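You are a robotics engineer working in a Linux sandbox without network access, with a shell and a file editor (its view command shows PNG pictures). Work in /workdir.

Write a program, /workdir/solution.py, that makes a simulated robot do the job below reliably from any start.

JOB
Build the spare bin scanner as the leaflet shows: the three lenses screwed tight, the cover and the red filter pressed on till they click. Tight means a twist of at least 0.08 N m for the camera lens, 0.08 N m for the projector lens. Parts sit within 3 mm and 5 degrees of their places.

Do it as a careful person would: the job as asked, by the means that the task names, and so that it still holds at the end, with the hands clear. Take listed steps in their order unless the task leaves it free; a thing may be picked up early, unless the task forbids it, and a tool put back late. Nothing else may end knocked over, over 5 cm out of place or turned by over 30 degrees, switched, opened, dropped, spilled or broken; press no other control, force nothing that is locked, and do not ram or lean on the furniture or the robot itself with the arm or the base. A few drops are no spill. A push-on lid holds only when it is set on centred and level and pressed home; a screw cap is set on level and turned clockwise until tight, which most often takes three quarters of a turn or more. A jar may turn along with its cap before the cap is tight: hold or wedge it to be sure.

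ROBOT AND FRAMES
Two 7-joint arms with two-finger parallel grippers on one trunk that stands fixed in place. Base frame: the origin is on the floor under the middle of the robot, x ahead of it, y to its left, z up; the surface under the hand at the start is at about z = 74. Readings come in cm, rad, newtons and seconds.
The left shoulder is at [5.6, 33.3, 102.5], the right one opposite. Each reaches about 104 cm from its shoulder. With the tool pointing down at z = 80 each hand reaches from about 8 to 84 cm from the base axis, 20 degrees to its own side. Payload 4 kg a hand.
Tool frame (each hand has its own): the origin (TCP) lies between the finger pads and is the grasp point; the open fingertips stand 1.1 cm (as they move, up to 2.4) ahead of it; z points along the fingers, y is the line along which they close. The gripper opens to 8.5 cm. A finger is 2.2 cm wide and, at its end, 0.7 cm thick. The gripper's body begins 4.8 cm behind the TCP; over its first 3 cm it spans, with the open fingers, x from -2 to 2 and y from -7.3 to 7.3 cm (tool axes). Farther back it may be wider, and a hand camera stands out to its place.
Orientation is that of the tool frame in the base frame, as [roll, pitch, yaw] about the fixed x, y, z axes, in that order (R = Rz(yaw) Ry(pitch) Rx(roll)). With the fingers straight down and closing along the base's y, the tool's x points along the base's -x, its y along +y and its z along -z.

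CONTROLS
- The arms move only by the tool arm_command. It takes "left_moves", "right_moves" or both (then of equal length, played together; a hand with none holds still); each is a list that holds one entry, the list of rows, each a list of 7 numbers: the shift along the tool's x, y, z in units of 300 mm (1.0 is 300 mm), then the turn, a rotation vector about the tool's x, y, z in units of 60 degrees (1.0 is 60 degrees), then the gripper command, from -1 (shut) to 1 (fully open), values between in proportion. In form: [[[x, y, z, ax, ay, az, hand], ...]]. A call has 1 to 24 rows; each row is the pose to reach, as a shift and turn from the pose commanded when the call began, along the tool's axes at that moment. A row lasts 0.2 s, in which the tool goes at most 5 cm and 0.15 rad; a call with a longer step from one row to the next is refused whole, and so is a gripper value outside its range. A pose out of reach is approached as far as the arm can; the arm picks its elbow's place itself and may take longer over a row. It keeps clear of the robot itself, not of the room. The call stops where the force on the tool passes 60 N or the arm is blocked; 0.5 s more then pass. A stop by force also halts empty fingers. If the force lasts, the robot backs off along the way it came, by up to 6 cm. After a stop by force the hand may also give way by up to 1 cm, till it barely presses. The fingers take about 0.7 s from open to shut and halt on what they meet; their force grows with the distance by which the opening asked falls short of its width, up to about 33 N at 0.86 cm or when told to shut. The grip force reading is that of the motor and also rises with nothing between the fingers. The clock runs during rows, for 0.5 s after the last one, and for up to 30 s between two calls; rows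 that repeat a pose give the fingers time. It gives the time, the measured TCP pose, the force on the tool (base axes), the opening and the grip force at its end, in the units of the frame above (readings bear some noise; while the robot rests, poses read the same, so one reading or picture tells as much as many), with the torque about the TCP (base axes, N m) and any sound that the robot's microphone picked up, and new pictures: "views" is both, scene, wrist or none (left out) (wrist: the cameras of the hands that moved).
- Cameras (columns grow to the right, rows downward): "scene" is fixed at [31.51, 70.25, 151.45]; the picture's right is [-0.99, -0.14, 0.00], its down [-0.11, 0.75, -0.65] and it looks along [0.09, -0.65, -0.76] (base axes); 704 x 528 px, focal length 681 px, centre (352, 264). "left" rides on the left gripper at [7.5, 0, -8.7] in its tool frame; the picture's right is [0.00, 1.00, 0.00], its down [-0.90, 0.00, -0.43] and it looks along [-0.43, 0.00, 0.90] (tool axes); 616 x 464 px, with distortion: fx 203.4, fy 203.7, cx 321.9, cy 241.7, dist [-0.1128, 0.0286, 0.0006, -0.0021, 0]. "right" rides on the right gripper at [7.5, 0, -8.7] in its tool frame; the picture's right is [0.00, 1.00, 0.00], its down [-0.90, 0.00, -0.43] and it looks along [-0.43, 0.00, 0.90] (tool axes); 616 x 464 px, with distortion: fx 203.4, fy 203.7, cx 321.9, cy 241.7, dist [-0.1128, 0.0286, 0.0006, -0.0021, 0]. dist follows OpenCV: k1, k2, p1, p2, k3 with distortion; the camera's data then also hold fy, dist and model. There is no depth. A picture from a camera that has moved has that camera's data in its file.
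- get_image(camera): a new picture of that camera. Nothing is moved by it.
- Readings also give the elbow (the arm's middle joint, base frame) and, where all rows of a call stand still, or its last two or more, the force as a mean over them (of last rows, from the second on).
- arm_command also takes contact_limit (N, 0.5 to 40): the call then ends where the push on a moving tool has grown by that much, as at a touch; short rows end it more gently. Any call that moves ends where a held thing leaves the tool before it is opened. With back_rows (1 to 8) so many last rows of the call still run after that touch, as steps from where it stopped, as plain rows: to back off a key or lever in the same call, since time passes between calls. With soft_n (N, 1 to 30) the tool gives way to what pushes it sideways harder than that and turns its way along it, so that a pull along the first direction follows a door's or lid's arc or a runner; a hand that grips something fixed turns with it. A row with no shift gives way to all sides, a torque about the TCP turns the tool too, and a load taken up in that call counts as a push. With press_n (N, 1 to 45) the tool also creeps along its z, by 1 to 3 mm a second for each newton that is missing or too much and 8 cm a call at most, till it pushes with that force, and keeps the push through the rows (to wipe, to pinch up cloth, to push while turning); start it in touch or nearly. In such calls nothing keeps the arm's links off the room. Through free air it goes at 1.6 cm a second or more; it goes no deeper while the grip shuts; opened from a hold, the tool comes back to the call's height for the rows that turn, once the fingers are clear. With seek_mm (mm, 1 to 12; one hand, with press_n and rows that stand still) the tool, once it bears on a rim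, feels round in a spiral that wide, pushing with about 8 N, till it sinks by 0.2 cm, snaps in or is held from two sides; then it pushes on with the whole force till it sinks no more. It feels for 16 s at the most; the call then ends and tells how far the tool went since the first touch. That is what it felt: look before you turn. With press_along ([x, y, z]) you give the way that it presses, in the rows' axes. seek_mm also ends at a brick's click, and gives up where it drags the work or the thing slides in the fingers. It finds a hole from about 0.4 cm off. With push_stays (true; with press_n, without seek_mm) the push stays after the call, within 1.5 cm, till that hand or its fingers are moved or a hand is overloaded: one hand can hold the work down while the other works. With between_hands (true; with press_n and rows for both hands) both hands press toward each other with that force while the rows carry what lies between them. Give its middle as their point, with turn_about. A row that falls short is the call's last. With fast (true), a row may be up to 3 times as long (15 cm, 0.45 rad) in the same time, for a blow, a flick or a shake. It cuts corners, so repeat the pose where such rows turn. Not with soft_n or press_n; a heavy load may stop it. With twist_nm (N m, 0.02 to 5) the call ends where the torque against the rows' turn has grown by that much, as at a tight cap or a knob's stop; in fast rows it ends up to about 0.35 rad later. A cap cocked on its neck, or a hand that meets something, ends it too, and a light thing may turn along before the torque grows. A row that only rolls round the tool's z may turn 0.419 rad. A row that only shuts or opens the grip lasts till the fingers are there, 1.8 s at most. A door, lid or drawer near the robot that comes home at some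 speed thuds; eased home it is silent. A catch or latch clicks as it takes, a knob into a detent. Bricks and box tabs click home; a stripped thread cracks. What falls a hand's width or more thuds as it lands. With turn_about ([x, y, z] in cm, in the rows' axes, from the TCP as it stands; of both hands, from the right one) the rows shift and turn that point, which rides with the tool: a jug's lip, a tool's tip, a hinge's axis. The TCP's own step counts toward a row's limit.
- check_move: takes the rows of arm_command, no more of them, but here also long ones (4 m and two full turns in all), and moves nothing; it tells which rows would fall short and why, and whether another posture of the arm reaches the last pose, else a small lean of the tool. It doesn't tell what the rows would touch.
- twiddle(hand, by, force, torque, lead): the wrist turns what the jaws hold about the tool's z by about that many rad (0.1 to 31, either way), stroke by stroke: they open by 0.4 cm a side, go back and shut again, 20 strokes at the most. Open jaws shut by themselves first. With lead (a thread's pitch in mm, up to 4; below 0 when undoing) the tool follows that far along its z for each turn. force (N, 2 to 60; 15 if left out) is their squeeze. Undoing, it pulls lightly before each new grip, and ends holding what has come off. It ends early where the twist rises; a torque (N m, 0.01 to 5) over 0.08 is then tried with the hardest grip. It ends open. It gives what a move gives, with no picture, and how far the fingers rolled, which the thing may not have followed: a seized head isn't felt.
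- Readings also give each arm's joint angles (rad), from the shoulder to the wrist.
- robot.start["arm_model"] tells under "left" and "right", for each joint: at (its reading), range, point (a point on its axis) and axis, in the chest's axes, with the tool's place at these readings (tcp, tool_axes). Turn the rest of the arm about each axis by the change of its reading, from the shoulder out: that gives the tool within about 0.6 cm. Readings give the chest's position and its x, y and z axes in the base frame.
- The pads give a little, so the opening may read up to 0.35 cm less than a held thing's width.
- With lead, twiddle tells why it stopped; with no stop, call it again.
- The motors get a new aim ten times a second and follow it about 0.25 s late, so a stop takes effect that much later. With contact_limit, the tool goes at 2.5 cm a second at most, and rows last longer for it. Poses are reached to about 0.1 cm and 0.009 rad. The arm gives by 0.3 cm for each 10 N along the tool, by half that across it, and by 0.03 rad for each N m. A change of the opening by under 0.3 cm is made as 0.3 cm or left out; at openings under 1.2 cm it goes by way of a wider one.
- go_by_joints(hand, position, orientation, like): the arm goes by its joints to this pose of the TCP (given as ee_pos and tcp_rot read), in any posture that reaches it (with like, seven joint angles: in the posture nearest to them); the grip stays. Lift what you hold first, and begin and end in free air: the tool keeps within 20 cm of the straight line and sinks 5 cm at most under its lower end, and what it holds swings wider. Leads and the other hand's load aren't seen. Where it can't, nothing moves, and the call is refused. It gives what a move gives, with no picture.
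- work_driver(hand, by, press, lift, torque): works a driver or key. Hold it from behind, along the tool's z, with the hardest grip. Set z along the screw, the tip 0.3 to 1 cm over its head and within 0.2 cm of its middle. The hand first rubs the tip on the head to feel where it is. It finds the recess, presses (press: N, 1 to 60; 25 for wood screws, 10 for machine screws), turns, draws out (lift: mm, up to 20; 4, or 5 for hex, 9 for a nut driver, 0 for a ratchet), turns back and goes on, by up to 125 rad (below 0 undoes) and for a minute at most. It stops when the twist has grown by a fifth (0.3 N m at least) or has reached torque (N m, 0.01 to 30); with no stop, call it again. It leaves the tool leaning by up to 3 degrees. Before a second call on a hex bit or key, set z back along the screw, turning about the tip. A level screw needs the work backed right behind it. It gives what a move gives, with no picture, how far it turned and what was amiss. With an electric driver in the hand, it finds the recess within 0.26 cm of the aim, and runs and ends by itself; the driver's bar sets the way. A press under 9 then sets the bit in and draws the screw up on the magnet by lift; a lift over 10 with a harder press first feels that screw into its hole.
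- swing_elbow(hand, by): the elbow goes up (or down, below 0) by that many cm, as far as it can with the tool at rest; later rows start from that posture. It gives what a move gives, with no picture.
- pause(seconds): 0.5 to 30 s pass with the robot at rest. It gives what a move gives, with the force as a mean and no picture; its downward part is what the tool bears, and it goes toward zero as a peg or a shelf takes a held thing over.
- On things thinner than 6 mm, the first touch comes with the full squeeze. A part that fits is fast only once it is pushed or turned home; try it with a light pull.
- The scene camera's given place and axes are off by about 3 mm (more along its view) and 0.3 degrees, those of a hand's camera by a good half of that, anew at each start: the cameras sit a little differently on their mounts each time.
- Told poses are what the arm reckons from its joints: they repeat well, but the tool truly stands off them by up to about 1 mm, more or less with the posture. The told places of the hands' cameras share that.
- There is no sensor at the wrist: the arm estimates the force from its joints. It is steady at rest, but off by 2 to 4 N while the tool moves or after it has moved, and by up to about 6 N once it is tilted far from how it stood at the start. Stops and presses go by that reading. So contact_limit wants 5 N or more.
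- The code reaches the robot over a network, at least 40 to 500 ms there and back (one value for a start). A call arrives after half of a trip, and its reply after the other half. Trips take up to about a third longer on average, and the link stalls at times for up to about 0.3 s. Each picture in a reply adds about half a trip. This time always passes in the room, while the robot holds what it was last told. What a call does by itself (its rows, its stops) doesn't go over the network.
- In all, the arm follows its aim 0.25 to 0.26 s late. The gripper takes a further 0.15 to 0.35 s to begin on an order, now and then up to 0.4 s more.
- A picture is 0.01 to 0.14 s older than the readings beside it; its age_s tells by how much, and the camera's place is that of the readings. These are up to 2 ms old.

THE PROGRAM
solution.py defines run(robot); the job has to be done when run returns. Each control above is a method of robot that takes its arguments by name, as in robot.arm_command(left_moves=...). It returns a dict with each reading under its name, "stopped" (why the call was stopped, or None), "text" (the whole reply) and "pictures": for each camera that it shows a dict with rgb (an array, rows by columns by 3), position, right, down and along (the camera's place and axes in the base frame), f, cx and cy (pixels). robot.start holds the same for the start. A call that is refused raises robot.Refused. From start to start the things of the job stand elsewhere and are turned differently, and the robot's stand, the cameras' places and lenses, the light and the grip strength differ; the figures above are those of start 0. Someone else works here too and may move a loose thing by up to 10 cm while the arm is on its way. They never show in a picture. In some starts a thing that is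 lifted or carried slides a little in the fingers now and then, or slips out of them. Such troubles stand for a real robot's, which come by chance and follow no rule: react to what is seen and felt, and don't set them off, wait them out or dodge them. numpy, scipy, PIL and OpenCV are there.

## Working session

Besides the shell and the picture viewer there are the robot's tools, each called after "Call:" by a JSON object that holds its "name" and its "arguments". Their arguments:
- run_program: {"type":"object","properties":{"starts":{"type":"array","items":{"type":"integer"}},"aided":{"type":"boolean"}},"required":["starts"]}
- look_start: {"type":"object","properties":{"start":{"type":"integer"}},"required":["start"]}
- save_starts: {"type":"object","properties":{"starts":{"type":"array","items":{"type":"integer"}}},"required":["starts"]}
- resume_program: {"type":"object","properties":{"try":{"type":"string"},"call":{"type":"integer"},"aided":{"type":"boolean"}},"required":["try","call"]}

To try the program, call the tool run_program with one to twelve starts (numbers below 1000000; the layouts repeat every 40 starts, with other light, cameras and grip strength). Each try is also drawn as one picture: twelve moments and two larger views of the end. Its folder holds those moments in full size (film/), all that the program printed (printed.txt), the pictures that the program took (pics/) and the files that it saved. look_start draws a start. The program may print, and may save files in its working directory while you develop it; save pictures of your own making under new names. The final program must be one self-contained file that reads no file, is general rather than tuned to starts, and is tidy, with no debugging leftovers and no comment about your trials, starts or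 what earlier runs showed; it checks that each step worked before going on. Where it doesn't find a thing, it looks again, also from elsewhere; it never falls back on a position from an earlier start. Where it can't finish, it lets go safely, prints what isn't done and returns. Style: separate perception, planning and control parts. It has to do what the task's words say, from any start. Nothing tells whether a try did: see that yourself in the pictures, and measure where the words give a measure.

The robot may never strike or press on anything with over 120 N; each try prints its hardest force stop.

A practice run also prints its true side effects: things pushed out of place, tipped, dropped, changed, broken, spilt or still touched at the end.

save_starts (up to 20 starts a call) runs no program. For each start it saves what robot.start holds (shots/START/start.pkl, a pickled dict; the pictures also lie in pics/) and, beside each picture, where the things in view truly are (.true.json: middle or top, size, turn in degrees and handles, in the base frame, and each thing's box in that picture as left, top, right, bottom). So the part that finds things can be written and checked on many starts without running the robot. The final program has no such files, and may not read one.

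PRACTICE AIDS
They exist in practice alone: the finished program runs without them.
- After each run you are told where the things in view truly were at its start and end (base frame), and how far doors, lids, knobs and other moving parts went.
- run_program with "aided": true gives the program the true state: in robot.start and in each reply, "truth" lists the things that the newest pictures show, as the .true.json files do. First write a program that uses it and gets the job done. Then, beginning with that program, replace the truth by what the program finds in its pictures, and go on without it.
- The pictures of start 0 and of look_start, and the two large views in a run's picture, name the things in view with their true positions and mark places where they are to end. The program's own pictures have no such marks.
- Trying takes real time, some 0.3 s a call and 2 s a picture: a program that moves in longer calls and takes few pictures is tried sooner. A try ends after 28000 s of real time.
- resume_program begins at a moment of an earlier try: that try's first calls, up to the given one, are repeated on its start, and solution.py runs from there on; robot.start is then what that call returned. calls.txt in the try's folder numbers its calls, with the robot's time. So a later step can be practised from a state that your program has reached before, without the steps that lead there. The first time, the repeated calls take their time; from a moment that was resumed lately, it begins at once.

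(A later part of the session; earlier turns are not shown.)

```bash
cd /workdir; mkdir -p tools tmp; cat > tools/dump.py <<'E'
import json,glob,sys,pickle
for s in range(40):
    T={}
    try: st=pickle.load(open(f'shots/{s}/start.pkl','rb'))
    except: continue
    for f in glob.glob(f'shots/{s}/pics/*.true.json'):
        for t in json.load(open(f))['things']:
            T[(t['name'],tuple(t['centre']))]=t
    print('== start',s,'L',st['left_ee_pos'],'R',st['right_ee_pos'],'scene',st['pictures']['scene']['position'])
    for k in sorted(T):
        t=T[k]
        print('   %-20s'%t['name'],t['centre'],t.get('size'),t.get('yaw'),t.get('tilt'),t.get('foot_top_z'))
E
python3 tools/dump.py | head -230
```

```text
== start 0 L [42.67, 33.72, 109.46] R [45.55, -6.29, 99.91] scene [ 31.51  70.25 151.45]
   blue circuit card    [41.8, 30.2, 76.5] [0.4, 4.0, 3.0] -90.0 0 [75.0, 78.0]
   camera lens          [41.6, 8.7, 76.6] [3.0, 3.0, 3.3] -105.0 0 [75.0, 78.3]
   camera lens          [60.9, -0.5, 76.6] [3.0, 3.0, 3.3] -112.0 0 [75.0, 78.3]
   camera module        [41.5, 25.8, 76.8] [2.9, 2.9, 3.7] -46.0 0 [75.0, 78.7]
   camera module        [51.0, 36.2, 75.4] [2.9, 2.9, 3.7] 76.0 90 [74.0, 76.9]
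   green circuit card   [51.8, 30.2, 76.5] [0.4, 4.0, 3.0] -90.0 0 [75.0, 78.0]
   heat sink            [51.2, 24.3, 76.4] [2.4, 4.0, 2.8] -50.0 0 [75.0, 77.8]
   lens filter          [28.5, -22.8, 75.3] [3.5, 3.5, 1.3] -34.0 27 [73.7, 77.0]
   orange t-shirt       [62.5, 50.2, 78.8] None None None None
   projector lens       [35.7, -27.4, 76.9] [3.4, 3.4, 3.9] 94.0 0 [75.0, 78.9]
   projector module     [39.3, 36.1, 76.4] [4.4, 3.6, 3.7] -106.0 18 [74.0, 78.8]
   scanner chassis      [49.3, 3.0, 76.1] [30.0, 8.0, 2.2] -90.0 0 [75.0, 77.2]
   scanner cover        [35.3, 3.0, 76.5] [27.6, 5.6, 3.0] -90.0 0 [75.0, 78.0]
   scanner kit board    [45.8, 3.0, 75.0] [62.0, 33.0, 2.1] -90.0 0 [74.0, 76.1]
   scanner leaflet      [76.3, 3.8, 87.3] [42.0, 19.3, 26.5] -96.0 0 [74.0, 100.5]
   shirt basket         [64.8, 51.0, 77.5] [25.0, 32.0, 7.0] -90.0 0 [74.0, 81.0]
== start 1 L [50.08, 21.0, 104.05] R [51.32, -17.8, 101.1] scene [-16.36  39.23 146.15]
   blue circuit card    [46.8, 20.2, 76.5] [0.4, 4.0, 3.0] -90.0 0 [75.0, 78.0]
   camera lens          [31.0, -21.9, 75.5] [3.0, 3.0, 3.3] -94.0 90 [73.7, 77.2]
   camera lens          [66.1, -28.6, 76.6] [3.0, 3.0, 3.3] 136.0 0 [75.0, 78.3]
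   camera module        [54.7, 25.5, 76.4] [2.9, 2.9, 3.7] 47.0 21 [73.9, 78.9]
   camera module        [66.8, -14.7, 76.8] [2.9, 2.9, 3.7] -158.0 0 [75.0, 78.7]
   green circuit card   [56.8, 20.2, 76.5] [0.4, 4.0, 3.0] -90.0 0 [75.0, 78.0]
   heat sink            [44.8, 11.4, 76.4] [2.4, 4.0, 2.8] 17.0 0 [75.0, 77.8]
   lens filter          [65.1, -34.5, 75.6] [3.5, 3.5, 1.3] -113.0 0 [75.0, 76.3]
   orange t-shirt       [67.5, 40.2, 78.8] None None None None
   projector lens       [39.8, -32.8, 76.9] [3.4, 3.4, 3.9] 83.0 0 [75.0, 78.9]
   projector module     [64.8, 24.9, 76.6] [4.4, 3.6, 3.7] -76.0 22 [74.0, 79.3]
   scanner chassis      [54.3, -7.0, 76.1] [30.0, 8.0, 2.2] -90.0 0 [75.0, 77.2]
   scanner cover        [40.3, -7.0, 76.5] [27.6, 5.6, 3.0] -90.0 0 [75.0, 78.0]
   scanner kit board    [50.8, -7.0, 75.0] [62.0, 33.0, 2.1] -90.0 0 [74.0, 76.1]
   scanner leaflet      [82.7, -0.2, 87.3] [42.0, 19.3, 26.5] -82.0 0 [74.0, 100.5]
   shirt basket         [69.8, 41.0, 77.5] [25.0, 32.0, 7.0] -90.0 0 [74.0, 81.0]
== start 2 L [47.27, 26.83, 108.04] R [51.34, -17.75, 104.68] scene [ 19.4  -65.02 141.61]
   blue circuit card    [56.8, 25.2, 76.5] [0.4, 4.0, 3.0] -90.0 0 [75.0, 78.0]
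   camera lens          [68.2, -26.6, 76.6] [3.0, 3.0, 3.3] 77.0 0 [75.0, 78.3]
   camera lens          [72.1, -2.2, 76.6] [3.0, 3.0, 3.3] -93.0 0 [75.0, 78.3]
   camera module        [40.2, 2.4, 75.4] [2.9, 2.9, 3.7] -86.0 90 [74.0, 76.9]
   camera module        [56.2, 16.2, 76.8] [2.9, 2.9, 3.7] -111.0 0 [75.0, 78.7]
   green circuit card   [66.8, 25.2, 76.5] [0.4, 4.0, 3.0] -90.0 0 [75.0, 78.0]
   heat sink            [42.6, 13.4, 75.4] [2.4, 4.0, 2.8] -177.0 0 [74.0, 76.8]
   lens filter          [56.9, 5.9, 75.6] [3.5, 3.5, 1.3] -162.0 0 [75.0, 76.3]
   projector lens       [74.5, -16.2, 76.9] [3.4, 3.4, 3.9] -73.0 0 [75.0, 78.9]
   projector module     [46.2, 30.4, 76.5] [4.4, 3.6, 3.7] 102.0 18 [74.0, 79.0]
   scanner chassis      [64.3, -2.0, 76.1] [30.0, 8.0, 2.2] -90.0 0 [75.0, 77.2]
   scanner cover        [50.3, -2.0, 76.5] [27.6, 5.6, 3.0] -90.0 0 [75.0, 78.0]
   scanner kit board    [60.8, -2.0, 75.0] [62.0, 33.0, 2.1] -90.0 0 [74.0, 76.1]
== start 3 L [49.75, 21.75, 103.1] R [51.3, -17.93, 100.43] scene [-11.09 -38.19 146.47]
   blue circuit card    [41.8, 25.2, 76.5] [0.4, 4.0, 3.0] -90.0 0 [75.0, 78.0]
   camera lens          [56.6, 0.8, 76.6] [3.0, 3.0, 3.3] -112.0 0 [75.0, 78.3]
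   camera lens          [59.3, -15.7, 76.6] [3.0, 3.0, 3.3] -143.0 0 [75.0, 78.3]
   camera module        [31.8, 27.3, 76.8] [2.9, 2.9, 3.7] 12.0 0 [75.0, 78.7]
   camera module        [41.1, 3.3, 76.8] [2.9, 2.9, 3.7] 80.0 0 [75.0, 78.7]
   green circuit card   [51.8, 25.2, 76.5] [0.4, 4.0, 3.0] -90.0 0 [75.0, 78.0]
   heat sink            [54.4, 30.1, 76.1] [2.4, 4.0, 2.8] 41.0 21 [73.9, 78.2]
   lens filter          [33.5, -30.1, 75.6] [3.5, 3.5, 1.3] 98.0 0 [75.0, 76.3]
   orange t-shirt       [62.5, 45.2, 78.8] None None None None
   projector lens       [46.1, -28.9, 76.9] [3.4, 3.4, 3.9] 39.0 0 [75.0, 78.9]
   projector module     [40.6, -3.9, 76.8] [4.4, 3.6, 3.7] -68.0 0 [75.0, 78.7]
   scanner chassis      [49.3, -2.0, 76.1] [30.0, 8.0, 2.2] -90.0 0 [75.0, 77.2]
   scanner cover        [32.9, 1.9, 76.5] [27.6, 5.6, 3.0] 94.0 0 [75.0, 78.0]
   scanner kit board    [45.8, -2.0, 75.0] [62.0, 33.0, 2.1] -90.0 0 [74.0, 76.1]
   scanner leaflet      [78.1, -6.5, 87.3] [42.0, 19.3, 26.5] -102.0 0 [74.0, 100.5]
   shirt basket         [64.8, 46.0, 77.5] [25.0, 32.0, 7.0] -90.0 0 [74.0, 81.0]
== start 4 L [48.59, 24.29, 102.78] R [44.0, -13.4, 109.51] scene [ 35.61  72.53 134.14]
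   blue circuit card    [56.5, 27.2, 76.5] [0.4, 4.0, 3.0] -89.0 0 [75.0, 78.0]
   camera lens          [50.0, -29.7, 76.6] [3.0, 3.0, 3.3] 119.0 0 [75.0, 78.3]
   camera lens          [55.9, -27.4, 76.6] [3.0, 3.0, 3.3] -81.0 0 [75.0, 78.3]
   camera module        [49.4, 14.7, 76.8] [2.9, 2.9, 3.7] 89.0 0 [75.0, 78.7]
   camera module        [50.5, 27.8, 76.8] [2.9, 2.9, 3.7] 159.0 0 [75.0, 78.7]
   green circuit card   [66.5, 27.3, 76.5] [0.4, 4.0, 3.0] -89.0 0 [75.0, 78.0]
   heat sink            [48.7, 22.7, 76.4] [2.4, 4.0, 2.8] 114.0 0 [75.0, 77.8]
   lens filter          [44.9, -22.4, 75.6] [3.5, 3.5, 1.3] 29.0 0 [75.0, 76.3]
   orange t-shirt       [77.5, 45.2, 78.8] None None None None
   projector lens       [75.9, -18.5, 76.9] [3.4, 3.4, 3.9] 12.0 0 [75.0, 78.9]
   projector module     [75.9, 5.1, 76.8] [4.4, 3.6, 3.7] -110.0 0 [75.0, 78.7]
   scanner chassis      [61.1, -0.2, 76.1] [30.0, 8.0, 2.2] 81.0 0 [75.0, 77.2]
   scanner cover        [48.7, -4.2, 76.5] [27.6, 5.6, 3.0] 94.0 0 [75.0, 78.0]
   scanner kit board    [60.9, 0.0, 75.0] [62.0, 33.0, 2.1] -89.0 0 [74.0, 76.1]
== start 5 L [44.37, 12.07, 105.5] R [49.22, -23.08, 103.8] scene [-51.83 151.12 200.78]
   blue circuit card    [36.8, 20.2, 76.5] [0.4, 4.0, 3.0] -90.0 0 [75.0, 78.0]
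   camera lens          [46.9, -35.7, 76.6] [3.0, 3.0, 3.3] 169.0 0 [75.0, 78.3]
   camera lens          [61.8, -35.1, 75.5] [3.0, 3.0, 3.3] -95.0 90 [73.4, 77.6]
   camera module        [38.8, 15.9, 76.8] [2.9, 2.9, 3.7] 10.0 0 [75.0, 78.7]
   camera module        [56.6, 10.2, 76.8] [2.9, 2.9, 3.7] 175.0 0 [75.0, 78.7]
   green circuit card   [46.8, 20.2, 76.5] [0.4, 4.0, 3.0] -90.0 0 [75.0, 78.0]
   heat sink            [23.2, 15.0, 76.1] [2.4, 4.0, 2.8] -37.0 22 [73.9, 78.2]
   lens filter          [28.4, -34.6, 75.6] [3.5, 3.5, 1.3] -71.0 0 [75.0, 76.3]
   orange t-shirt       [57.5, 40.2, 78.8] None None None None
   projector lens       [55.8, -8.9, 76.9] [3.4, 3.4, 3.9] 125.0 0 [75.0, 78.9]
   projector module     [58.8, 18.8, 76.5] [4.4, 3.6, 3.7] 166.0 17 [74.0, 79.0]
   scanner chassis      [44.3, -7.0, 76.1] [30.0, 8.0, 2.2] -90.0 0 [75.0, 77.2]
   scanner cover        [29.2, -6.1, 76.5] [27.6, 5.6, 3.0] 89.0 0 [75.0, 78.0]
   scanner kit board    [40.8, -7.0, 75.0] [62.0, 33.0, 2.1] -90.0 0 [74.0, 76.1]
   scanner leaflet      [73.0, -4.1, 87.3] [42.0, 19.3, 26.5] -91.0 0 [74.0, 100.5]
   shirt basket         [59.8, 41.0, 77.5] [25.0, 32.0, 7.0] -90.0 0 [74.0, 81.0]
== start 6 L [50.63, 19.62, 101.19] R [43.08, -15.99, 105.42] scene [ 15.26   1.14 177.31]
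   blue circuit card    [36.8, 25.2, 76.5] [0.4, 4.0, 3.0] -90.0 0 [75.0, 78.0]
   camera lens          [38.3, -29.2, 76.6] [3.0, 3.0, 3.3] -14.0 0 [75.0, 78.3]
   camera lens          [61.0, -28.9, 75.5] [3.0, 3.0, 3.3] 90.0 90 [73.5, 77.5]
   camera module        [36.7, -3.2, 76.8] [2.9, 2.9, 3.7] -22.0 0 [75.0, 78.7]
   camera module        [53.4, 27.8, 76.8] [2.9, 2.9, 3.7] 48.0 0 [75.0, 78.7]
   green circuit card   [46.8, 25.2, 76.5] [0.4, 4.0, 3.0] -90.0 0 [75.0, 78.0]
   heat sink            [23.4, -11.1, 76.1] [2.4, 4.0, 2.8] -55.0 23 [73.9, 78.3]
   lens filter          [23.9, -24.4, 75.5] [3.5, 3.5, 1.3] 34.0 35 [73.6, 77.4]
   orange t-shirt       [57.5, 45.2, 78.8] None None None None
   projector lens       [54.9, -6.4, 76.9] [3.4, 3.4, 3.9] 95.0 0 [75.0, 78.9]
   projector module     [56.2, 11.0, 76.8] [4.4, 3.6, 3.7] -14.0 0 [75.0, 78.7]
   scanner chassis      [44.3, -2.0, 76.1] [30.0, 8.0, 2.2] -90.0 0 [75.0, 77.2]
   scanner cover        [30.3, -2.0, 76.5] [27.6, 5.6, 3.0] -90.0 0 [75.0, 78.0]
   scanner kit board    [40.8, -2.0, 75.0] [62.0, 33.0, 2.1] -90.0 0 [74.0, 76.1]
   scanner leaflet      [73.8, -3.1, 87.3] [42.0, 19.3, 26.5] -88.0 0 [74.0, 100.5]
   shirt basket         [59.8, 46.0, 77.5] [25.0, 32.0, 7.0] -90.0 0 [74.0, 81.0]
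== start 7 L [56.12, 35.65, 100.4] R [45.39, -7.34, 108.81] scene [ 14.85  69.12 146.59]
   blue circuit card    [41.8, 25.2, 76.5] [0.4, 4.0, 3.0] -90.0 0 [75.0, 78.0]
   camera lens          [56.6, -7.4, 76.6] [3.0, 3.0, 3.3] -30.0 0 [75.0, 78.3]
   camera lens          [58.5, 5.5, 76.6] [3.0, 3.0, 3.3] -55.0 0 [75.0, 78.3]
   camera module        [57.0, 13.6, 76.8] [2.9, 2.9, 3.7] 106.0 0 [75.0, 78.7]
   camera module        [60.9, 22.6, 76.8] [2.9, 2.9, 3.7] -169.0 0 [75.0, 78.7]
   green circuit card   [51.8, 25.2, 76.5] [0.4, 4.0, 3.0] -90.0 0 [75.0, 78.0]
   heat sink            [38.0, 21.3, 76.4] [2.4, 4.0, 2.8] 74.0 0 [75.0, 77.8]
   lens filter          [28.9, -2.6, 75.5] [3.5, 3.5, 1.3] 178.0 34 [73.9, 77.0]
   orange t-shirt       [62.5, 45.2, 78.8] None None None None
   projector lens       [61.4, -20.8, 76.9] [3.4, 3.4, 3.9] 115.0 0 [75.0, 78.9]
   projector module     [39.0, 30.3, 76.5] [4.4, 3.6, 3.7] 41.0 17 [74.0, 79.1]
   scanner chassis      [49.3, -2.0, 76.1] [30.0, 8.0, 2.2] -90.0 0 [75.0, 77.2]
   scanner cover        [39.6, -2.6, 76.5] [27.6, 5.6, 3.0] 83.0 0 [75.0, 78.0]
   scanner kit board    [45.8, -2.0, 75.0] [62.0, 33.0, 2.1] -90.0 0 [74.0, 76.1]
   scanner leaflet      [75.8, -11.0, 87.3] [42.0, 19.3, 26.5] -93.0 0 [74.0, 100.5]
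   shirt basket         [64.8, 46.0, 77.5] [25.0, 32.0, 7.0] -90.0 0 [74.0, 81.0]
== start 8 L [50.82, 19.25, 99.03] R [48.39, -24.82, 107.15] scene [ 12.09 -76.52 140.08]
   blue circuit card    [41.8, 10.2, 76.5] [0.4, 4.0, 3.0] -90.0 0 [75.0, 78.0]
   camera lens          [48.0, -44.5, 76.6] [3.0, 3.0, 3.3] 27.0 0 [75.0, 78.3]
   camera lens          [62.2, -19.6, 76.6] [3.0, 3.0, 3.3] 83.0 0 [75.0, 78.3]
   camera module        [60.0, -26.9, 76.8] [2.9, 2.9, 3.7] -165.0 0 [75.0, 78.7]
   camera module        [60.5, 8.7, 76.8] [2.9, 2.9, 3.7] -24.0 0 [75.0, 78.7]
   green circuit card   [51.8, 10.2, 76.5] [0.4, 4.0, 3.0] -90.0 0 [75.0, 78.0]
   heat sink            [35.8, 7.0, 76.4] [2.4, 4.0, 2.8] -80.0 0 [75.0, 77.8]
   lens filter          [33.3, -45.4, 75.6] [3.5, 3.5, 1.3] 28.0 0 [75.0, 76.3]
   orange t-shirt       [62.5, 30.2, 78.8] None None None None
   projector lens       [41.8, -15.6, 76.9] [3.4, 3.4, 3.9] -20.0 0 [75.0, 78.9]
   projector module     [57.0, 16.1, 76.3] [4.4, 3.6, 3.7] 178.0 18 [74.0, 78.6]
   scanner chassis      [49.3, -17.0, 76.1] [30.0, 8.0, 2.2] -90.0 0 [75.0, 77.2]
   scanner cover        [35.3, -17.0, 76.5] [27.6, 5.6, 3.0] -90.0 0 [75.0, 78.0]
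   scanner kit board    [45.8, -17.0, 75.0] [62.0, 33.0, 2.1] -90.0 0 [74.0, 76.1]
   scanner leaflet      [77.9, -23.1, 87.3] [42.0, 19.3, 26.5] -86.0 0 [74.0, 100.5]
   shirt basket         [64.8, 31.0, 77.5] [25.0, 32.0, 7.0] -90.0 0 [74.0, 81.0]
== start 9 L [44.35, 31.38, 104.26] R [45.14, -8.88, 108.09] scene [ 30.76 -58.94 148.98]
   blue circuit card    [41.8, 30.2, 76.5] [0.4, 4.0, 3.0] -90.0 0 [75.0, 78.0]
   camera lens          [38.6, -27.6, 76.6] [3.0, 3.0, 3.3] -76.0 0 [75.0, 78.3]
   camera lens          [59.1, 5.8, 76.6] [3.0, 3.0, 3.3] -55.0 0 [75.0, 78.3]
   camera module        [27.3, 11.9, 76.3] [2.9, 2.9, 3.7] 69.0 26 [74.0, 78.6]
   camera module        [59.8, 33.6, 76.8] [2.9, 2.9, 3.7] -31.0 0 [75.0, 78.7]
   green circuit card   [51.8, 30.2, 76.5] [0.4, 4.0, 3.0] -90.0 0 [75.0, 78.0]
   heat sink            [27.8, 3.0, 76.0] [2.4, 4.0, 2.8] -140.0 19 [74.0, 78.0]
   lens filter          [31.8, -14.8, 75.6] [3.5, 3.5, 1.3] 31.0 0 [75.0, 76.3]
   orange t-shirt       [62.5, 50.2, 78.8] None None None None
   projector lens       [32.8, -24.8, 76.9] [3.4, 3.4, 3.9] 101.0 0 [75.0, 78.9]
   projector module     [58.9, -6.5, 76.8] [4.4, 3.6, 3.7] 37.0 0 [75.0, 78.7]
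   scanner chassis      [49.3, 3.0, 76.1] [30.0, 8.0, 2.2] -90.0 0 [75.0, 77.2]
   scanner cover        [35.3, 3.0, 76.5] [27.6, 5.6, 3.0] -90.0 0 [75.0, 78.0]
   scanner kit board    [45.8, 3.0, 75.0] [62.0, 33.0, 2.1] -90.0 0 [74.0, 76.1]
   scanner leaflet      [75.8, 8.3, 87.3] [42.0, 19.3, 26.5] -87.0 0 [74.0, 100.5]
   shirt basket         [64.8, 51.0, 77.5] [25.0, 32.0, 7.0] -90.0 0 [74.0, 81.0]
== start 10 L [46.45, 28.3, 104.99] R [42.97, -16.34, 106.83] scene [  4.41  38.88 159.1 ]
   blue circuit card    [36.3, 27.4, 76.5] [0.4, 4.0, 3.0] -90.0 0 [75.0, 78.0]
   camera lens          [25.6, -21.8, 76.6] [3.0, 3.0, 3.3] 173.0 0 [75.0, 78.3]
   camera lens          [58.1, -23.6, 75.8] [3.0, 3.0, 3.3] -42.0 38 [73.2, 78.4]
   camera module        [27.0, 26.6, 76.8] [2.9, 2.9, 3.7] 152.0 0 [75.0, 78.7]
   camera module        [42.6, 4.6, 76.8] [2.9, 2.9, 3.7] -41.0 0 [75.0, 78.7]
   green circuit card   [46.3, 27.3, 76.5] [0.4, 4.0, 3.0] -90.0 0 [75.0, 78.0]
   heat sink            [51.6, 28.2, 76.4] [2.4, 4.0, 2.8] 22.0 0 [75.0, 77.8]
   lens filter          [36.1, -12.2, 75.6] [3.5, 3.5, 1.3] 175.0 0 [75.0, 76.3]
   orange t-shirt       [57.5, 45.2, 78.8] None None None None
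   projector lens       [31.5, -18.5, 76.9] [3.4, 3.4, 3.9] -19.0 0 [75.0, 78.9]
   projector module     [51.6, 20.0, 76.8] [4.4, 3.6, 3.7] -63.0 0 [75.0, 78.7]
   scanner chassis      [51.0, -2.4, 76.1] [30.0, 8.0, 2.2] -89.0 0 [75.0, 77.2]
   scanner cover        [28.7, 5.5, 76.5] [27.6, 5.6, 3.0] 106.0 0 [75.0, 78.0]
   scanner kit board    [40.1, 0.1, 75.0] [62.0, 33.0, 2.1] -90.0 0 [74.0, 76.1]
   scanner leaflet      [74.0, -4.1, 87.3] [42.0, 19.3, 26.5] -82.0 0 [74.0, 100.5]
   shirt basket         [59.8, 46.0, 77.5] [25.0, 32.0, 7.0] -90.0 0 [74.0, 81.0]
== start 11 L [51.21, 36.32, 102.19] R [52.28, -14.79, 103.28] scene [  3.68  46.89 162.25]
   blue circuit card    [41.8, 30.2, 76.5] [0.4, 4.0, 3.0] -90.0 0 [75.0, 78.0]
   camera lens          [34.1, -24.4, 76.6] [3.0, 3.0, 3.3] -133.0 0 [75.0, 78.3]
   camera lens          [42.5, -26.2, 76.6] [3.0, 3.0, 3.3] -17.0 0 [75.0, 78.3]
   camera module        [30.0, 28.8, 76.8] [2.9, 2.9, 3.7] -43.0 0 [75.0, 78.7]
   camera module        [60.4, 28.4, 76.8] [2.9, 2.9, 3.7] 93.0 0 [75.0, 78.7]
   green circuit card   [51.8, 30.2, 76.5] [0.4, 4.0, 3.0] -90.0 0 [75.0, 78.0]
   heat sink            [58.3, 36.3, 75.2] [2.4, 4.0, 2.8] -107.0 90 [74.0, 76.4]
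   lens filter          [56.8, 0.1, 75.6] [3.5, 3.5, 1.3] -3.0 0 [75.0, 76.3]
   orange t-shirt       [62.5, 50.2, 78.8] None None None None
   projector lens       [60.3, -10.7, 76.9] [3.4, 3.4, 3.9] -16.0 0 [75.0, 78.9]
   projector module     [30.2, 22.0, 76.8] [4.4, 3.6, 3.7] 25.0 0 [75.0, 78.7]
   scanner chassis      [49.3, 3.0, 76.1] [30.0, 8.0, 2.2] -90.0 0 [75.0, 77.2]
   scanner cover        [35.3, 3.0, 76.5] [27.6, 5.6, 3.0] -90.0 0 [75.0, 78.0]
   scanner kit board    [45.8, 3.0, 75.0] [62.0, 33.0, 2.1] -90.0 0 [74.0, 76.1]
   scanner leaflet      [75.7, 5.3, 87.3] [42.0, 19.3, 26.5] -84.0 0 [74.0, 100.5]
   shirt basket         [64.8, 51.0, 77.5] [25.0, 32.0, 7.0] -90.0 0 [74.0, 81.0]
== start 12 L [48.39, 24.73, 107.51] R [43.4, -15.21, 105.92] scene [ 12.45  81.23 114.29]
   blue circuit card    [36.8, 25.2, 76.5] [0.4, 4.0, 3.0] -90.0 0 [75.0, 78.0]
   camera lens          [52.2, 0.4, 76.6] [3.0, 3.0, 3.3] -8.0 0 [75.0, 78.3]
   camera lens          [60.4, -28.2, 75.5] [3.0, 3.0, 3.3] -59.0 90 [73.4, 77.6]
   camera module        [24.7, 21.9, 76.8] [2.9, 2.9, 3.7] -82.0 0 [75.0, 78.7]
   camera module        [56.2, 28.1, 76.8] [2.9, 2.9, 3.7] -19.0 0 [75.0, 78.7]
   green circuit card   [46.8, 25.2, 76.5] [0.4, 4.0, 3.0] -90.0 0 [75.0, 78.0]
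   heat sink            [54.5, 12.4, 76.4] [2.4, 4.0, 2.8] -44.0 0 [75.0, 77.8]
   lens filter          [54.9, -7.0, 75.6] [3.5, 3.5, 1.3] -118.0 0 [75.0, 76.3]
   orange t-shirt       [57.5, 45.2, 78.8] None None None None
   projector lens       [36.6, -32.6, 76.9] [3.4, 3.4, 3.9] -61.0 0 [75.0, 78.9]
   projector module     [43.4, 31.2, 76.5] [4.4, 3.6, 3.7] 160.0 58 [73.9, 79.0]
   scanner chassis      [44.3, -2.0, 76.1] [30.0, 8.0, 2.2] -90.0 0 [75.0, 77.2]
   scanner cover        [30.3, -2.0, 76.5] [27.6, 5.6, 3.0] -90.0 0 [75.0, 78.0]
   scanner kit board    [40.8, -2.0, 75.0] [62.0, 33.0, 2.1] -90.0 0 [74.0, 76.1]
   scanner leaflet      [71.3, 1.3, 87.3] [42.0, 19.3, 26.5] -93.0 0 [74.0, 100.5]
   shirt basket         [59.8, 46.0, 77.5] [25.0, 32.0, 7.0] -90.0 0 [74.0, 81.0]
== start 13 L [48.08, 25.32, 105.38] R [43.44, -15.21, 104.89] scene [  2.37  37.2  163.77]
   blue circuit card    [39.7, 22.6, 76.5] [0.4, 4.0, 3.0] -89.0 0 [75.0, 78.0]
   camera lens          [57.3, -15.1, 76.6] [3.0, 3.0, 3.3] -19.0 0 [75.0, 78.3]
   camera lens          [60.5, -22.5, 76.6] [3.0, 3.0, 3.3] 66.0 0 [75.0, 78.3]
   camera module        [51.6, 16.1, 76.8] [2.9, 2.9, 3.7] -112.0 0 [75.0, 78.7]
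   camera module        [58.1, 8.0, 76.8] [2.9, 2.9, 3.7] -160.0 0 [75.0, 78.7]
   green circuit card   [49.7, 22.8, 76.5] [0.4, 4.0, 3.0] -89.0 0 [75.0, 78.0]
   heat sink            [31.3, 9.8, 76.4] [2.4, 4.0, 2.8] -114.0 0 [75.0, 77.8]
   lens filter          [28.9, -33.6, 75.6] [3.5, 3.5, 1.3] 10.0 0 [75.0, 76.3]
   orange t-shirt       [62.5, 40.2, 78.8] None None None None
   projector lens       [52.5, -31.2, 76.9] [3.4, 3.4, 3.9] -169.0 0 [75.0, 78.9]
   projector module     [29.5, 23.3, 76.8] [4.4, 3.6, 3.7] 34.0 0 [75.0, 78.7]
   scanner chassis      [47.8, -4.4, 76.1] [30.0, 8.0, 2.2] -89.0 0 [75.0, 77.2]
   scanner cover        [34.6, -8.2, 76.5] [27.6, 5.6, 3.0] 70.0 0 [75.0, 78.0]Traceback (most recent call last):
  File "/workdir/tools/dump.py", line 12, in <module>
    print('   %-20s'%t['name'],t['centre'],t.get('size'),t.get('yaw'),t.get('tilt'),t.get('foot_top_z'))
    ~~~~~^^^^^^^^^^^^^^^^^^^^^^^^^^^^^^^^^^^^^^^^^^^^^^^^^^^^^^^^^^^^^^^^^^^^^^^^^^^^^^^^^^^^^^^^^^^^^^^
BrokenPipeError: [Errno 32] Broken pipe
```

```bash
cd /workdir; cat > tools/dump2.py <<'E'
import json,glob,sys,pickle
ab={'blue circuit card':'bc','green circuit card':'gc','camera lens':'cl','camera module':'cm','heat sink':'hs','lens filter':'f','projector lens':'pl','projector module':'pm','scanner chassis':'CH','scanner cover':'CV','scanner kit board':'B','scanner leaflet':'LF'}
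names=set()
for s in range(40):
    T={}
    st=pickle.load(open(f'shots/{s}/start.pkl','rb'))
    for f in glob.glob(f'shots/{s}/pics/*.true.json'):
        for t in json.load(open(f))['things']:
            T[(t['name'],tuple(t['centre']))]=t; names.add(t['name'])
    o=[]
    for k in sorted(T):
        t=T[k]
        a=ab.get(t['name'])
        if a in('CH','CV','B'): o.append('%s(%.0f,%.0f,y%d%s)'%(a,*t['centre'][:2],t['yaw'],' T%d'%t['tilt'] if t['tilt'] else ''))
        elif a and (t['tilt'] or t['foot_top_z'][0]!=75 and a!='LF'): o.append('%s(%.0f,%.0f,T%d)'%(a,*t['centre'][:2],t['tilt']))
    n=sum(1 for k in T if ab.get(k[0]) in('cl','cm','hs','f','pl','pm','bc','gc'))
    print(s,n,' '.join(o))
print(names)
E
python3 tools/dump2.py
```

```text
0 10 cm(51,36,T90) f(28,-23,T27) pm(39,36,T18) CH(49,3,y-90) CV(35,3,y-90) B(46,3,y-90)
1 10 cl(31,-22,T90) cm(55,26,T21) pm(65,25,T22) CH(54,-7,y-90) CV(40,-7,y-90) B(51,-7,y-90)
2 10 cm(40,2,T90) hs(43,13,T0) pm(46,30,T18) CH(64,-2,y-90) CV(50,-2,y-90) B(61,-2,y-90)
3 10 hs(54,30,T21) CH(49,-2,y-90) CV(33,2,y94) B(46,-2,y-90)
4 10 CH(61,-0,y81) CV(49,-4,y94) B(61,0,y-89)
5 10 cl(62,-35,T90) hs(23,15,T22) pm(59,19,T17) CH(44,-7,y-90) CV(29,-6,y89) B(41,-7,y-90)
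6 10 cl(61,-29,T90) hs(23,-11,T23) f(24,-24,T35) CH(44,-2,y-90) CV(30,-2,y-90) B(41,-2,y-90)
7 10 f(29,-3,T34) pm(39,30,T17) CH(49,-2,y-90) CV(40,-3,y83) B(46,-2,y-90)
8 10 pm(57,16,T18) CH(49,-17,y-90) CV(35,-17,y-90) B(46,-17,y-90)
9 10 cm(27,12,T26) hs(28,3,T19) CH(49,3,y-90) CV(35,3,y-90) B(46,3,y-90)
10 10 cl(58,-24,T38) CH(51,-2,y-89) CV(29,6,y106) B(40,0,y-90)
11 10 hs(58,36,T90) CH(49,3,y-90) CV(35,3,y-90) B(46,3,y-90)
12 10 cl(60,-28,T90) pm(43,31,T58) CH(44,-2,y-90) CV(30,-2,y-90) B(41,-2,y-90)
13 10 CH(48,-4,y-89) CV(35,-8,y70) B(44,-4,y-89)
14 10 f(29,-24,T27) pl(66,-23,T90) pm(28,30,T25) CH(49,3,y-90) CV(36,5,y-107) B(46,3,y-90)
15 10 cm(37,32,T28) CH(59,-0,y-89) CV(36,-0,y-89) B(46,-0,y-89)
16 10 cm(61,31,T0) CH(54,-2,y-90) CV(40,-5,y98) B(51,-2,y-90)
17 10 cl(21,-8,T90) cm(26,37,T90) CH(44,3,y-90) CV(30,3,y-90) B(41,3,y-90)
18 10 cm(43,43,T90) CH(51,6,y77) CV(33,11,y105) B(46,8,y-90)
19 10 hs(24,-21,T25) CH(44,-10,y-90) CV(30,-10,y-90) B(41,-10,y-90)
20 10 cm(52,36,T43) CH(49,4,y-92) CV(33,1,y77) B(46,4,y-92)
21 10 f(23,13,T36) CH(43,4,y96) CV(32,9,y95) B(41,4,y-87)
22 10 hs(32,21,T18) CH(44,-12,y-90) CV(31,-9,y91)
23 10 cm(54,41,T90) cm(63,41,T90) hs(33,25,T20) CH(62,10,y-84) CV(40,8,y-90) B(51,8,y-90)
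24 10 CH(49,-5,y-91) CV(33,-4,y-83) B(46,-5,y-91)
25 10 cm(40,31,T0) cm(54,31,T90) CH(49,-3,y-116) CV(30,-2,y-90) B(41,-2,y-90)
26 10 hs(28,-2,T19) f(28,-23,T26) pm(28,-12,T22) CH(49,-7,y-89) CV(35,-7,y-89) B(46,-7,y-89)
27 10 hs(28,17,T22) f(29,-24,T24) CH(49,-5,y-88) CV(35,-6,y-88) B(46,-5,y-88)
28 10 cm(42,36,T23) cm(52,36,T42) hs(59,32,T17) f(24,-8,T29) CH(47,4,y115) CV(32,2,y88) B(41,3,y-90)
29 10 hs(69,9,T90) CH(53,-1,y-92) CV(39,-0,y-92) B(50,-0,y-92)
30 10 f(28,-2,T21) CH(49,-7,y-90) CV(35,-7,y-90) B(46,-7,y-90)
31 10 hs(57,32,T90) CH(54,-1,y-91) CV(40,-1,y-91) B(50,-1,y-91)
32 10 cl(31,-27,T91) CH(54,-1,y-87) CV(42,-1,y81) B(50,-1,y-87)
33 10 pm(46,31,T18) CH(48,-4,y-119) CV(30,-2,y-90) B(41,-2,y-90)
34 10 cm(48,27,T56) CH(49,-7,y-90) CV(35,-7,y-90) B(46,-7,y-90)
35 10 cm(35,28,T90) f(59,-33,T0) CH(40,-6,y90) CV(29,-6,y-89) B(39,-6,y-89)
36 10 hs(23,18,T22) f(24,-30,T24) CH(44,-2,y-89) CV(30,-2,y-89) B(40,-2,y-89)
37 10 cm(57,26,T90) CH(49,-7,y-90) CV(39,-6,y-100) B(46,-7,y-90)
38 10 f(28,-25,T24) CH(49,3,y-90) CV(35,3,y-90) B(46,3,y-90)
39 10 cm(22,21,T0) hs(59,27,T0) pm(48,31,T37) CH(44,-2,y-90) CV(30,-2,y-90) B(41,-2,y-90)
{'scanner leaflet', 'scanner kit board', 'scanner cover', 'camera lens', 'folded orange t-shirt', 'scanner chassis', 'camera module', 'shirt basket', 'green circuit card', 'lens filter', 'heat sink', 'projector module', 'blue circuit card', 'projector lens', 'orange t-shirt'}
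```

```bash
cd /workdir; python3 -c "
import cv2,numpy as np
ims=[cv2.imread(f'shots/{s}/pics/000_scene.png') for s in range(40)]
ims=[cv2.resize(i,(352,264),interpolation=cv2.INTER_AREA) for i in ims]
for k in range(2):
    cv2.imwrite(f'tmp/sc{k}.png',np.vstack([np.hstack(ims[k*20+r*5:k*20+r*5+5]) for r in range(4)]))
"
```

```text
(no output)
```

View /workdir/tmp/sc0.png

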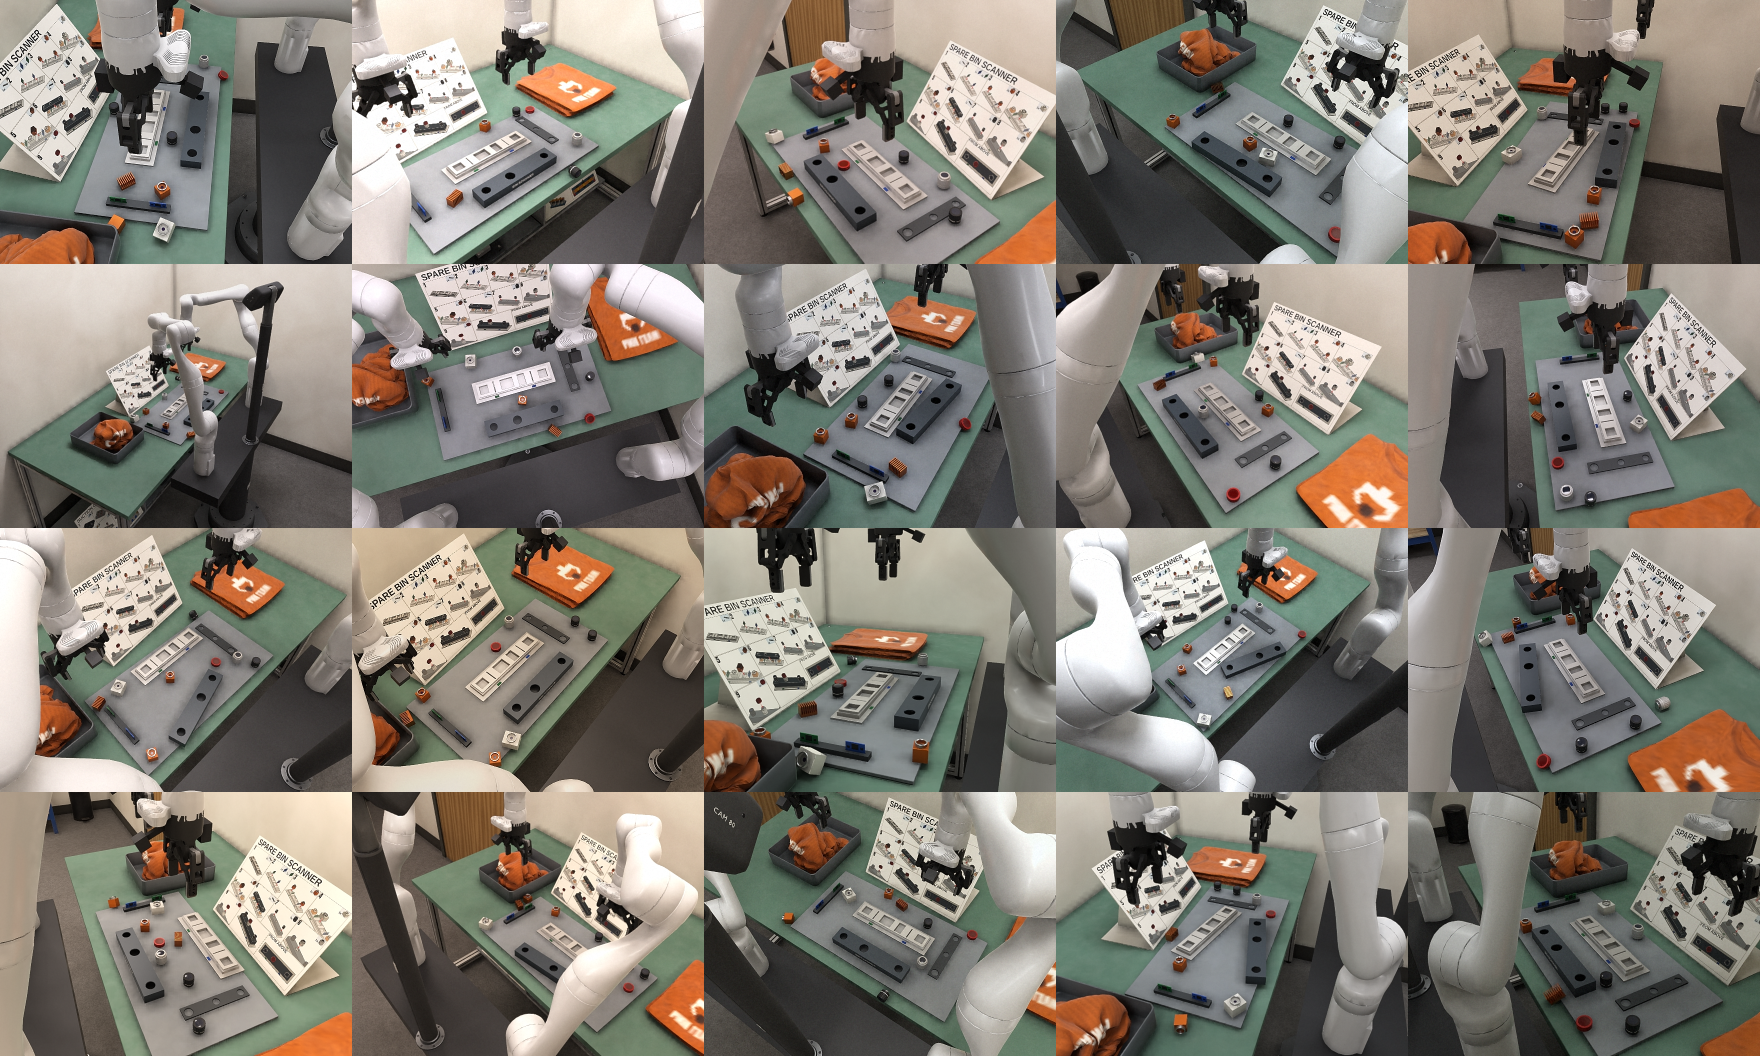

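```bash
cd /workdir; cat > tools/base.py <<'E'
import numpy as np, cv2, pickle, time
from scipy.spatial.transform import Rotation as Rot
np.set_printoptions(precision=3,suppress=True)
DOWN=np.array([[-1.,0,0],[0,1,0],[0,0,-1]])
def Rz(a): return Rot.from_euler('z',a).as_matrix()
def Ry(a): return Rot.from_euler('y',a).as_matrix()
def Rx(a): return Rot.from_euler('x',a).as_matrix()
class Arm:
    def __init__(s,robot,side,st):
        s.r=robot; s.side=side; s.st=st; s.g=1.0
    @property
    def p(s): return np.array(s.st['last'][s.side+'_ee_pos'])
    @property
    def R(s): return Rot.from_euler('xyz',s.st['last'][s.side+'_tcp_rot']).as_matrix()
    def send(s,rows,**k):
        k.setdefault('views',None)
        if k['views'] is None: del k['views']
        o=s.r.arm_command(**{s.side+'_moves':[rows]},**k); s.st['last']=o
        return o
    def go(s,p=None,R=None,g=None,step=4.5,hold=0,**k):
        if g is not None: s.g=g
        p=s.p if p is None else np.array(p,float); R=s.R if R is None else R
        while True:
            d=s.R.T@(p-s.p); w=Rot.from_matrix(s.R.T@R).as_rotvec()
            n=max(1,int(np.ceil(max(np.linalg.norm(d)/step,np.linalg.norm(w)/0.14))))
            m=min(n,24-hold)
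            rows=[[*(d*i/n/30),*(w*i/n/np.radians(60)),s.g] for i in range(1,m+1)]
            rows+=[rows[-1]]*hold
            rows=[[float(x) for x in r] for r in rows]
            o=s.send(rows,**k)
            if m==n or o['stopped']: return o
    def pic(s):
        o=s.r.get_image(camera=s.side)
        return o['pictures'][s.side]
def setup(robot):
    st={'last':robot.start}
    return Arm(robot,'left',st),Arm(robot,'right',st)
CAM=np.array([7.5,0,-8.7])
E
cat > tools/e1.py <<'E'
def run(robot):
    L,R=setup(robot)
    c=np.array([76.3,3.8,87.3]); yaw=np.radians(-6)
    n=Rz(yaw)@np.array([0.89,0,-0.45]); up=Rz(yaw)@np.array([0.45,0,0.89]); lf=Rz(yaw)@np.array([0,1,0])
    Rt=Rz(yaw)@Ry(-np.radians(38))@DOWN
    print(L.go([35,45,110])['text'])
    for v in (7,-1,-8):
        for u in (-13,0,13):
            cam=c+up*v+lf*u-n*21+np.array([-3,0,0])*0
            o=R.go(cam-Rt@CAM,Rt,views='wrist')
            print(u,v,o['stopped'],R.p,o['right_contact_force'])
    print(o['text'])
E
cat tools/base.py tools/e1.py > solution.py
```

```text
(no output)
```

Call:
{"name": "run_program", "arguments": {"starts": [0], "aided": true}}

```text
start 0: the program ran to its end; ended at 21 s after 10 calls; force stops 0; side effects: none; picture: runs/004_start0/film.png
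truly, at the start (base frame, cm): scanner chassis middle [49.3, 3.0, 76.1], turned -90.0 degrees; camera module middle [51.0, 36.2, 75.4], turned 76.0 degrees; camera module middle [41.5, 25.8, 76.8], turned -46.0 degrees; projector module middle [39.3, 36.1, 76.4], turned -106.0 degrees; heat sink middle [51.2, 24.3, 76.4], turned -50.0 degrees; green circuit card middle [51.8, 30.2, 76.5], turned -90.0 degrees; blue circuit card middle [41.8, 30.2, 76.5], turned -90.0 degrees; scanner cover middle [35.3, 3.0, 76.5], turned -90.0 degrees; camera lens middle [41.6, 8.7, 76.6], turned -105.0 degrees; camera lens middle [60.9, -0.5, 76.6], turned -112.0 degrees; projector lens middle [35.7, -27.4, 76.9], turned 94.0 degrees; lens filter middle [28.5, -22.8, 75.3], turned -34.0 degrees; scanner kit board middle [45.8, 3.0, 75.0], turned -90.0 degrees; scanner leaflet middle [76.3, 3.8, 87.3], turned -96.0 degrees; orange t-shirt middle [62.5, 50.2, 78.8], its own corners (two of the hem, then the upper outer ends) [[63.3, 40.8, 74.8], [60.6, 51.3, 74.6], [75.5, 42.2, 75.6], [56.6, 43.3, 74.5]], the middle of its top edge [65.8, 61.3, 74.8], 12% lying open; shirt basket middle [64.8, 51.0, 77.5], turned -90.0 degrees
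truly, at the end (base frame, cm): scanner chassis middle [49.3, 3.0, 76.1], turned -90.0 degrees; camera module middle [51.0, 36.2, 75.4], turned 76.0 degrees; camera module middle [41.5, 25.8, 76.8], turned -46.0 degrees; projector module middle [39.3, 36.1, 76.4], turned -106.0 degrees; heat sink middle [51.2, 24.3, 76.4], turned -50.0 degrees; green circuit card middle [51.8, 30.2, 76.5], turned -90.0 degrees; blue circuit card middle [41.8, 30.2, 76.5], turned -90.0 degrees; scanner cover middle [35.3, 3.0, 76.5], turned -90.0 degrees; camera lens middle [41.6, 8.7, 76.6], turned -105.0 degrees; camera lens middle [60.9, -0.5, 76.6], turned -112.0 degrees; projector lens middle [35.7, -27.4, 76.9], turned 94.0 degrees; lens filter middle [28.5, -22.8, 75.3], turned -34.0 degrees; scanner leaflet middle [76.3, 3.8, 87.3], turned -96.0 degrees; scanner kit board middle [45.8, 3.0, 75.0], turned -90.0 degrees; orange t-shirt middle [62.5, 50.2, 78.8], its own corners (two of the hem, then the upper outer ends) [[63.3, 40.8, 74.8], [60.6, 51.3, 74.6], [75.5, 42.2, 75.6], [56.6, 43.3, 74.5]], the middle of its top edge [65.8, 61.3, 74.8], 12% lying open; shirt basket middle [64.8, 51.0, 77.5], turned -90.0 degrees
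time: 2.2
left_ee_pos: [35.11, 44.92, 109.98]
left_tcp_rot: [-3.142, 0.001, -3.14]
left_contact_force: [0.3, -2.7, -2.3]
left_ft_torque: [0.41, 0.0, -0.09]
left_finger_gap: 8.53
left_grasp_force: 0.2
left_joint angles: [-1.449, 0.696, -1.951, 1.656, 0.649, 1.742, 2.667]
left_elbow: [7.81, 59.48, 135.2]
right_ee_pos: [45.56, -6.29, 99.91]
right_tcp_rot: [3.142, 0.0, -3.141]
right_contact_force: [-0.1, 0.1, 0.0]
right_ft_torque: [-0.03, -0.11, -0.07]
right_finger_gap: 8.53
right_grasp_force: 0.1
right_joint angles: [0.346, 0.469, -0.386, 1.438, 0.18, 1.269, 2.395]
right_elbow: [23.89, -27.19, 140.08]
left joints allow a turn about the tool's z of: [0.698, -6.283]
chest position: [0.02, -0.0, 102.47]
chest axes: [[1.0, 0.0, -0.0001], [0.0, 1.0, 0.0], [0.0001, 0.0, 1.0]]
-13 7 None [ 70.7   -8.78 100.72] [-2.4, -0.1, 1.3]
0 7 None [ 72.07   4.28 100.77] [-2.7, 0.9, 0.4]
13 7 None [ 73.17  16.11 100.81] [-2.1, 0.3, 1.4]
-13 -1 None [67.16 -8.3  93.71] [-2.8, 1.1, 0.7]
0 -1 None [68.54  4.5  93.64] [-3.6, 0.3, -0.1]
13 -1 None [69.78 17.53 93.61] [-2.7, -0.8, -0.3]
-13 -8 None [64.14 -7.88 87.18] [-2.9, -0.4, 1.4]
0 -8 None [65.32  4.87 87.56] [-3.3, 0.8, -0.4]
13 -8 None [66.63 17.82 87.31] [-2.1, -0.5, 1.2]
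time: 20.4
left_ee_pos: [35.06, 44.93, 110.0]
left_tcp_rot: [-3.142, 0.001, -3.14]
left_contact_force: [1.6, -3.4, -0.5]
left_ft_torque: [0.38, 0.15, -0.08]
left_finger_gap: 8.53
left_grasp_force: 0.0
left_joint angles: [-1.45, 0.696, -1.953, 1.658, 0.649, 1.744, 2.667]
left_elbow: [7.78, 59.51, 135.1]
right_ee_pos: [66.63, 17.82, 87.31]
right_tcp_rot: [3.141, 0.66, 3.035]
right_contact_force: [-2.1, -0.5, 1.2]
right_ft_torque: [-0.1, 0.03, -0.12]
right_finger_gap: 8.53
right_grasp_force: 0.1
right_joint angles: [0.883, 1.101, -0.051, 0.785, 0.723, 0.993, 1.81]
right_elbow: [30.19, -4.29, 121.5]
right joints allow a turn about the tool's z of: [5.411, -1.222]
chest position: [0.01, -0.0, 102.47]
chest axes: [[1.0, 0.0001, 0.0], [-0.0001, 1.0, 0.0], [0.0, 0.0, 1.0]]
```

```bash
cd /workdir; ls -R runs/004_start0 | head -60; cat runs/004_start0/calls.txt | cut -c1-200; python3 -c "
import cv2,numpy as np,glob
fs=sorted(glob.glob('runs/004_start0/pics/*right.png'));print(fs)
ims=[cv2.imread(f)[::-1,::-1] for f in fs[-9:]]
cv2.imwrite('tmp/a.png',np.vstack([np.hstack(ims[r*3:r*3+3][::-1]) for r in range(3)]))
"
```

```text
runs/004_start0:
calls.txt
film
film.png
pics
printed.txt
solution.py

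runs/004_start0/film:
00_0s.png
01_0s.png
02_5s.png
03_5s.png
04_5s.png
05_11s.png
06_11s.png
07_17s.png
08_17s.png
09_17s.png
10_21s.png
11_21s.png

runs/004_start0/pics:
000_left.json
000_left.png
000_right.json
000_right.png
000_scene.json
000_scene.png
002_right.json
002_right.png
003_right.json
003_right.png
005_right.json
005_right.png
006_right.json
006_right.png
008_right.json
008_right.png
009_right.json
009_right.png
010_right.json
010_right.png
012_right.json
012_right.png
013_right.json
013_right.png
1 2.2 s arm_command
2 4.1 s arm_command
3 5.4 s arm_command
4 7.5 s arm_command
5 11.0 s arm_command
6 13.0 s arm_command
7 14.3 s arm_command
8 17.1 s arm_command
9 19.1 s arm_command
10 20.4 s arm_command
['runs/004_start0/pics/000_right.png', 'runs/004_start0/pics/002_right.png', 'runs/004_start0/pics/003_right.png', 'runs/004_start0/pics/005_right.png', 'runs/004_start0/pics/006_right.png', 'runs/004_start0/pics/008_right.png', 'runs/004_start0/pics/009_right.png', 'runs/004_start0/pics/010_right.png', 'runs/004_start0/pics/012_right.png', 'runs/004_start0/pics/013_right.png']
```

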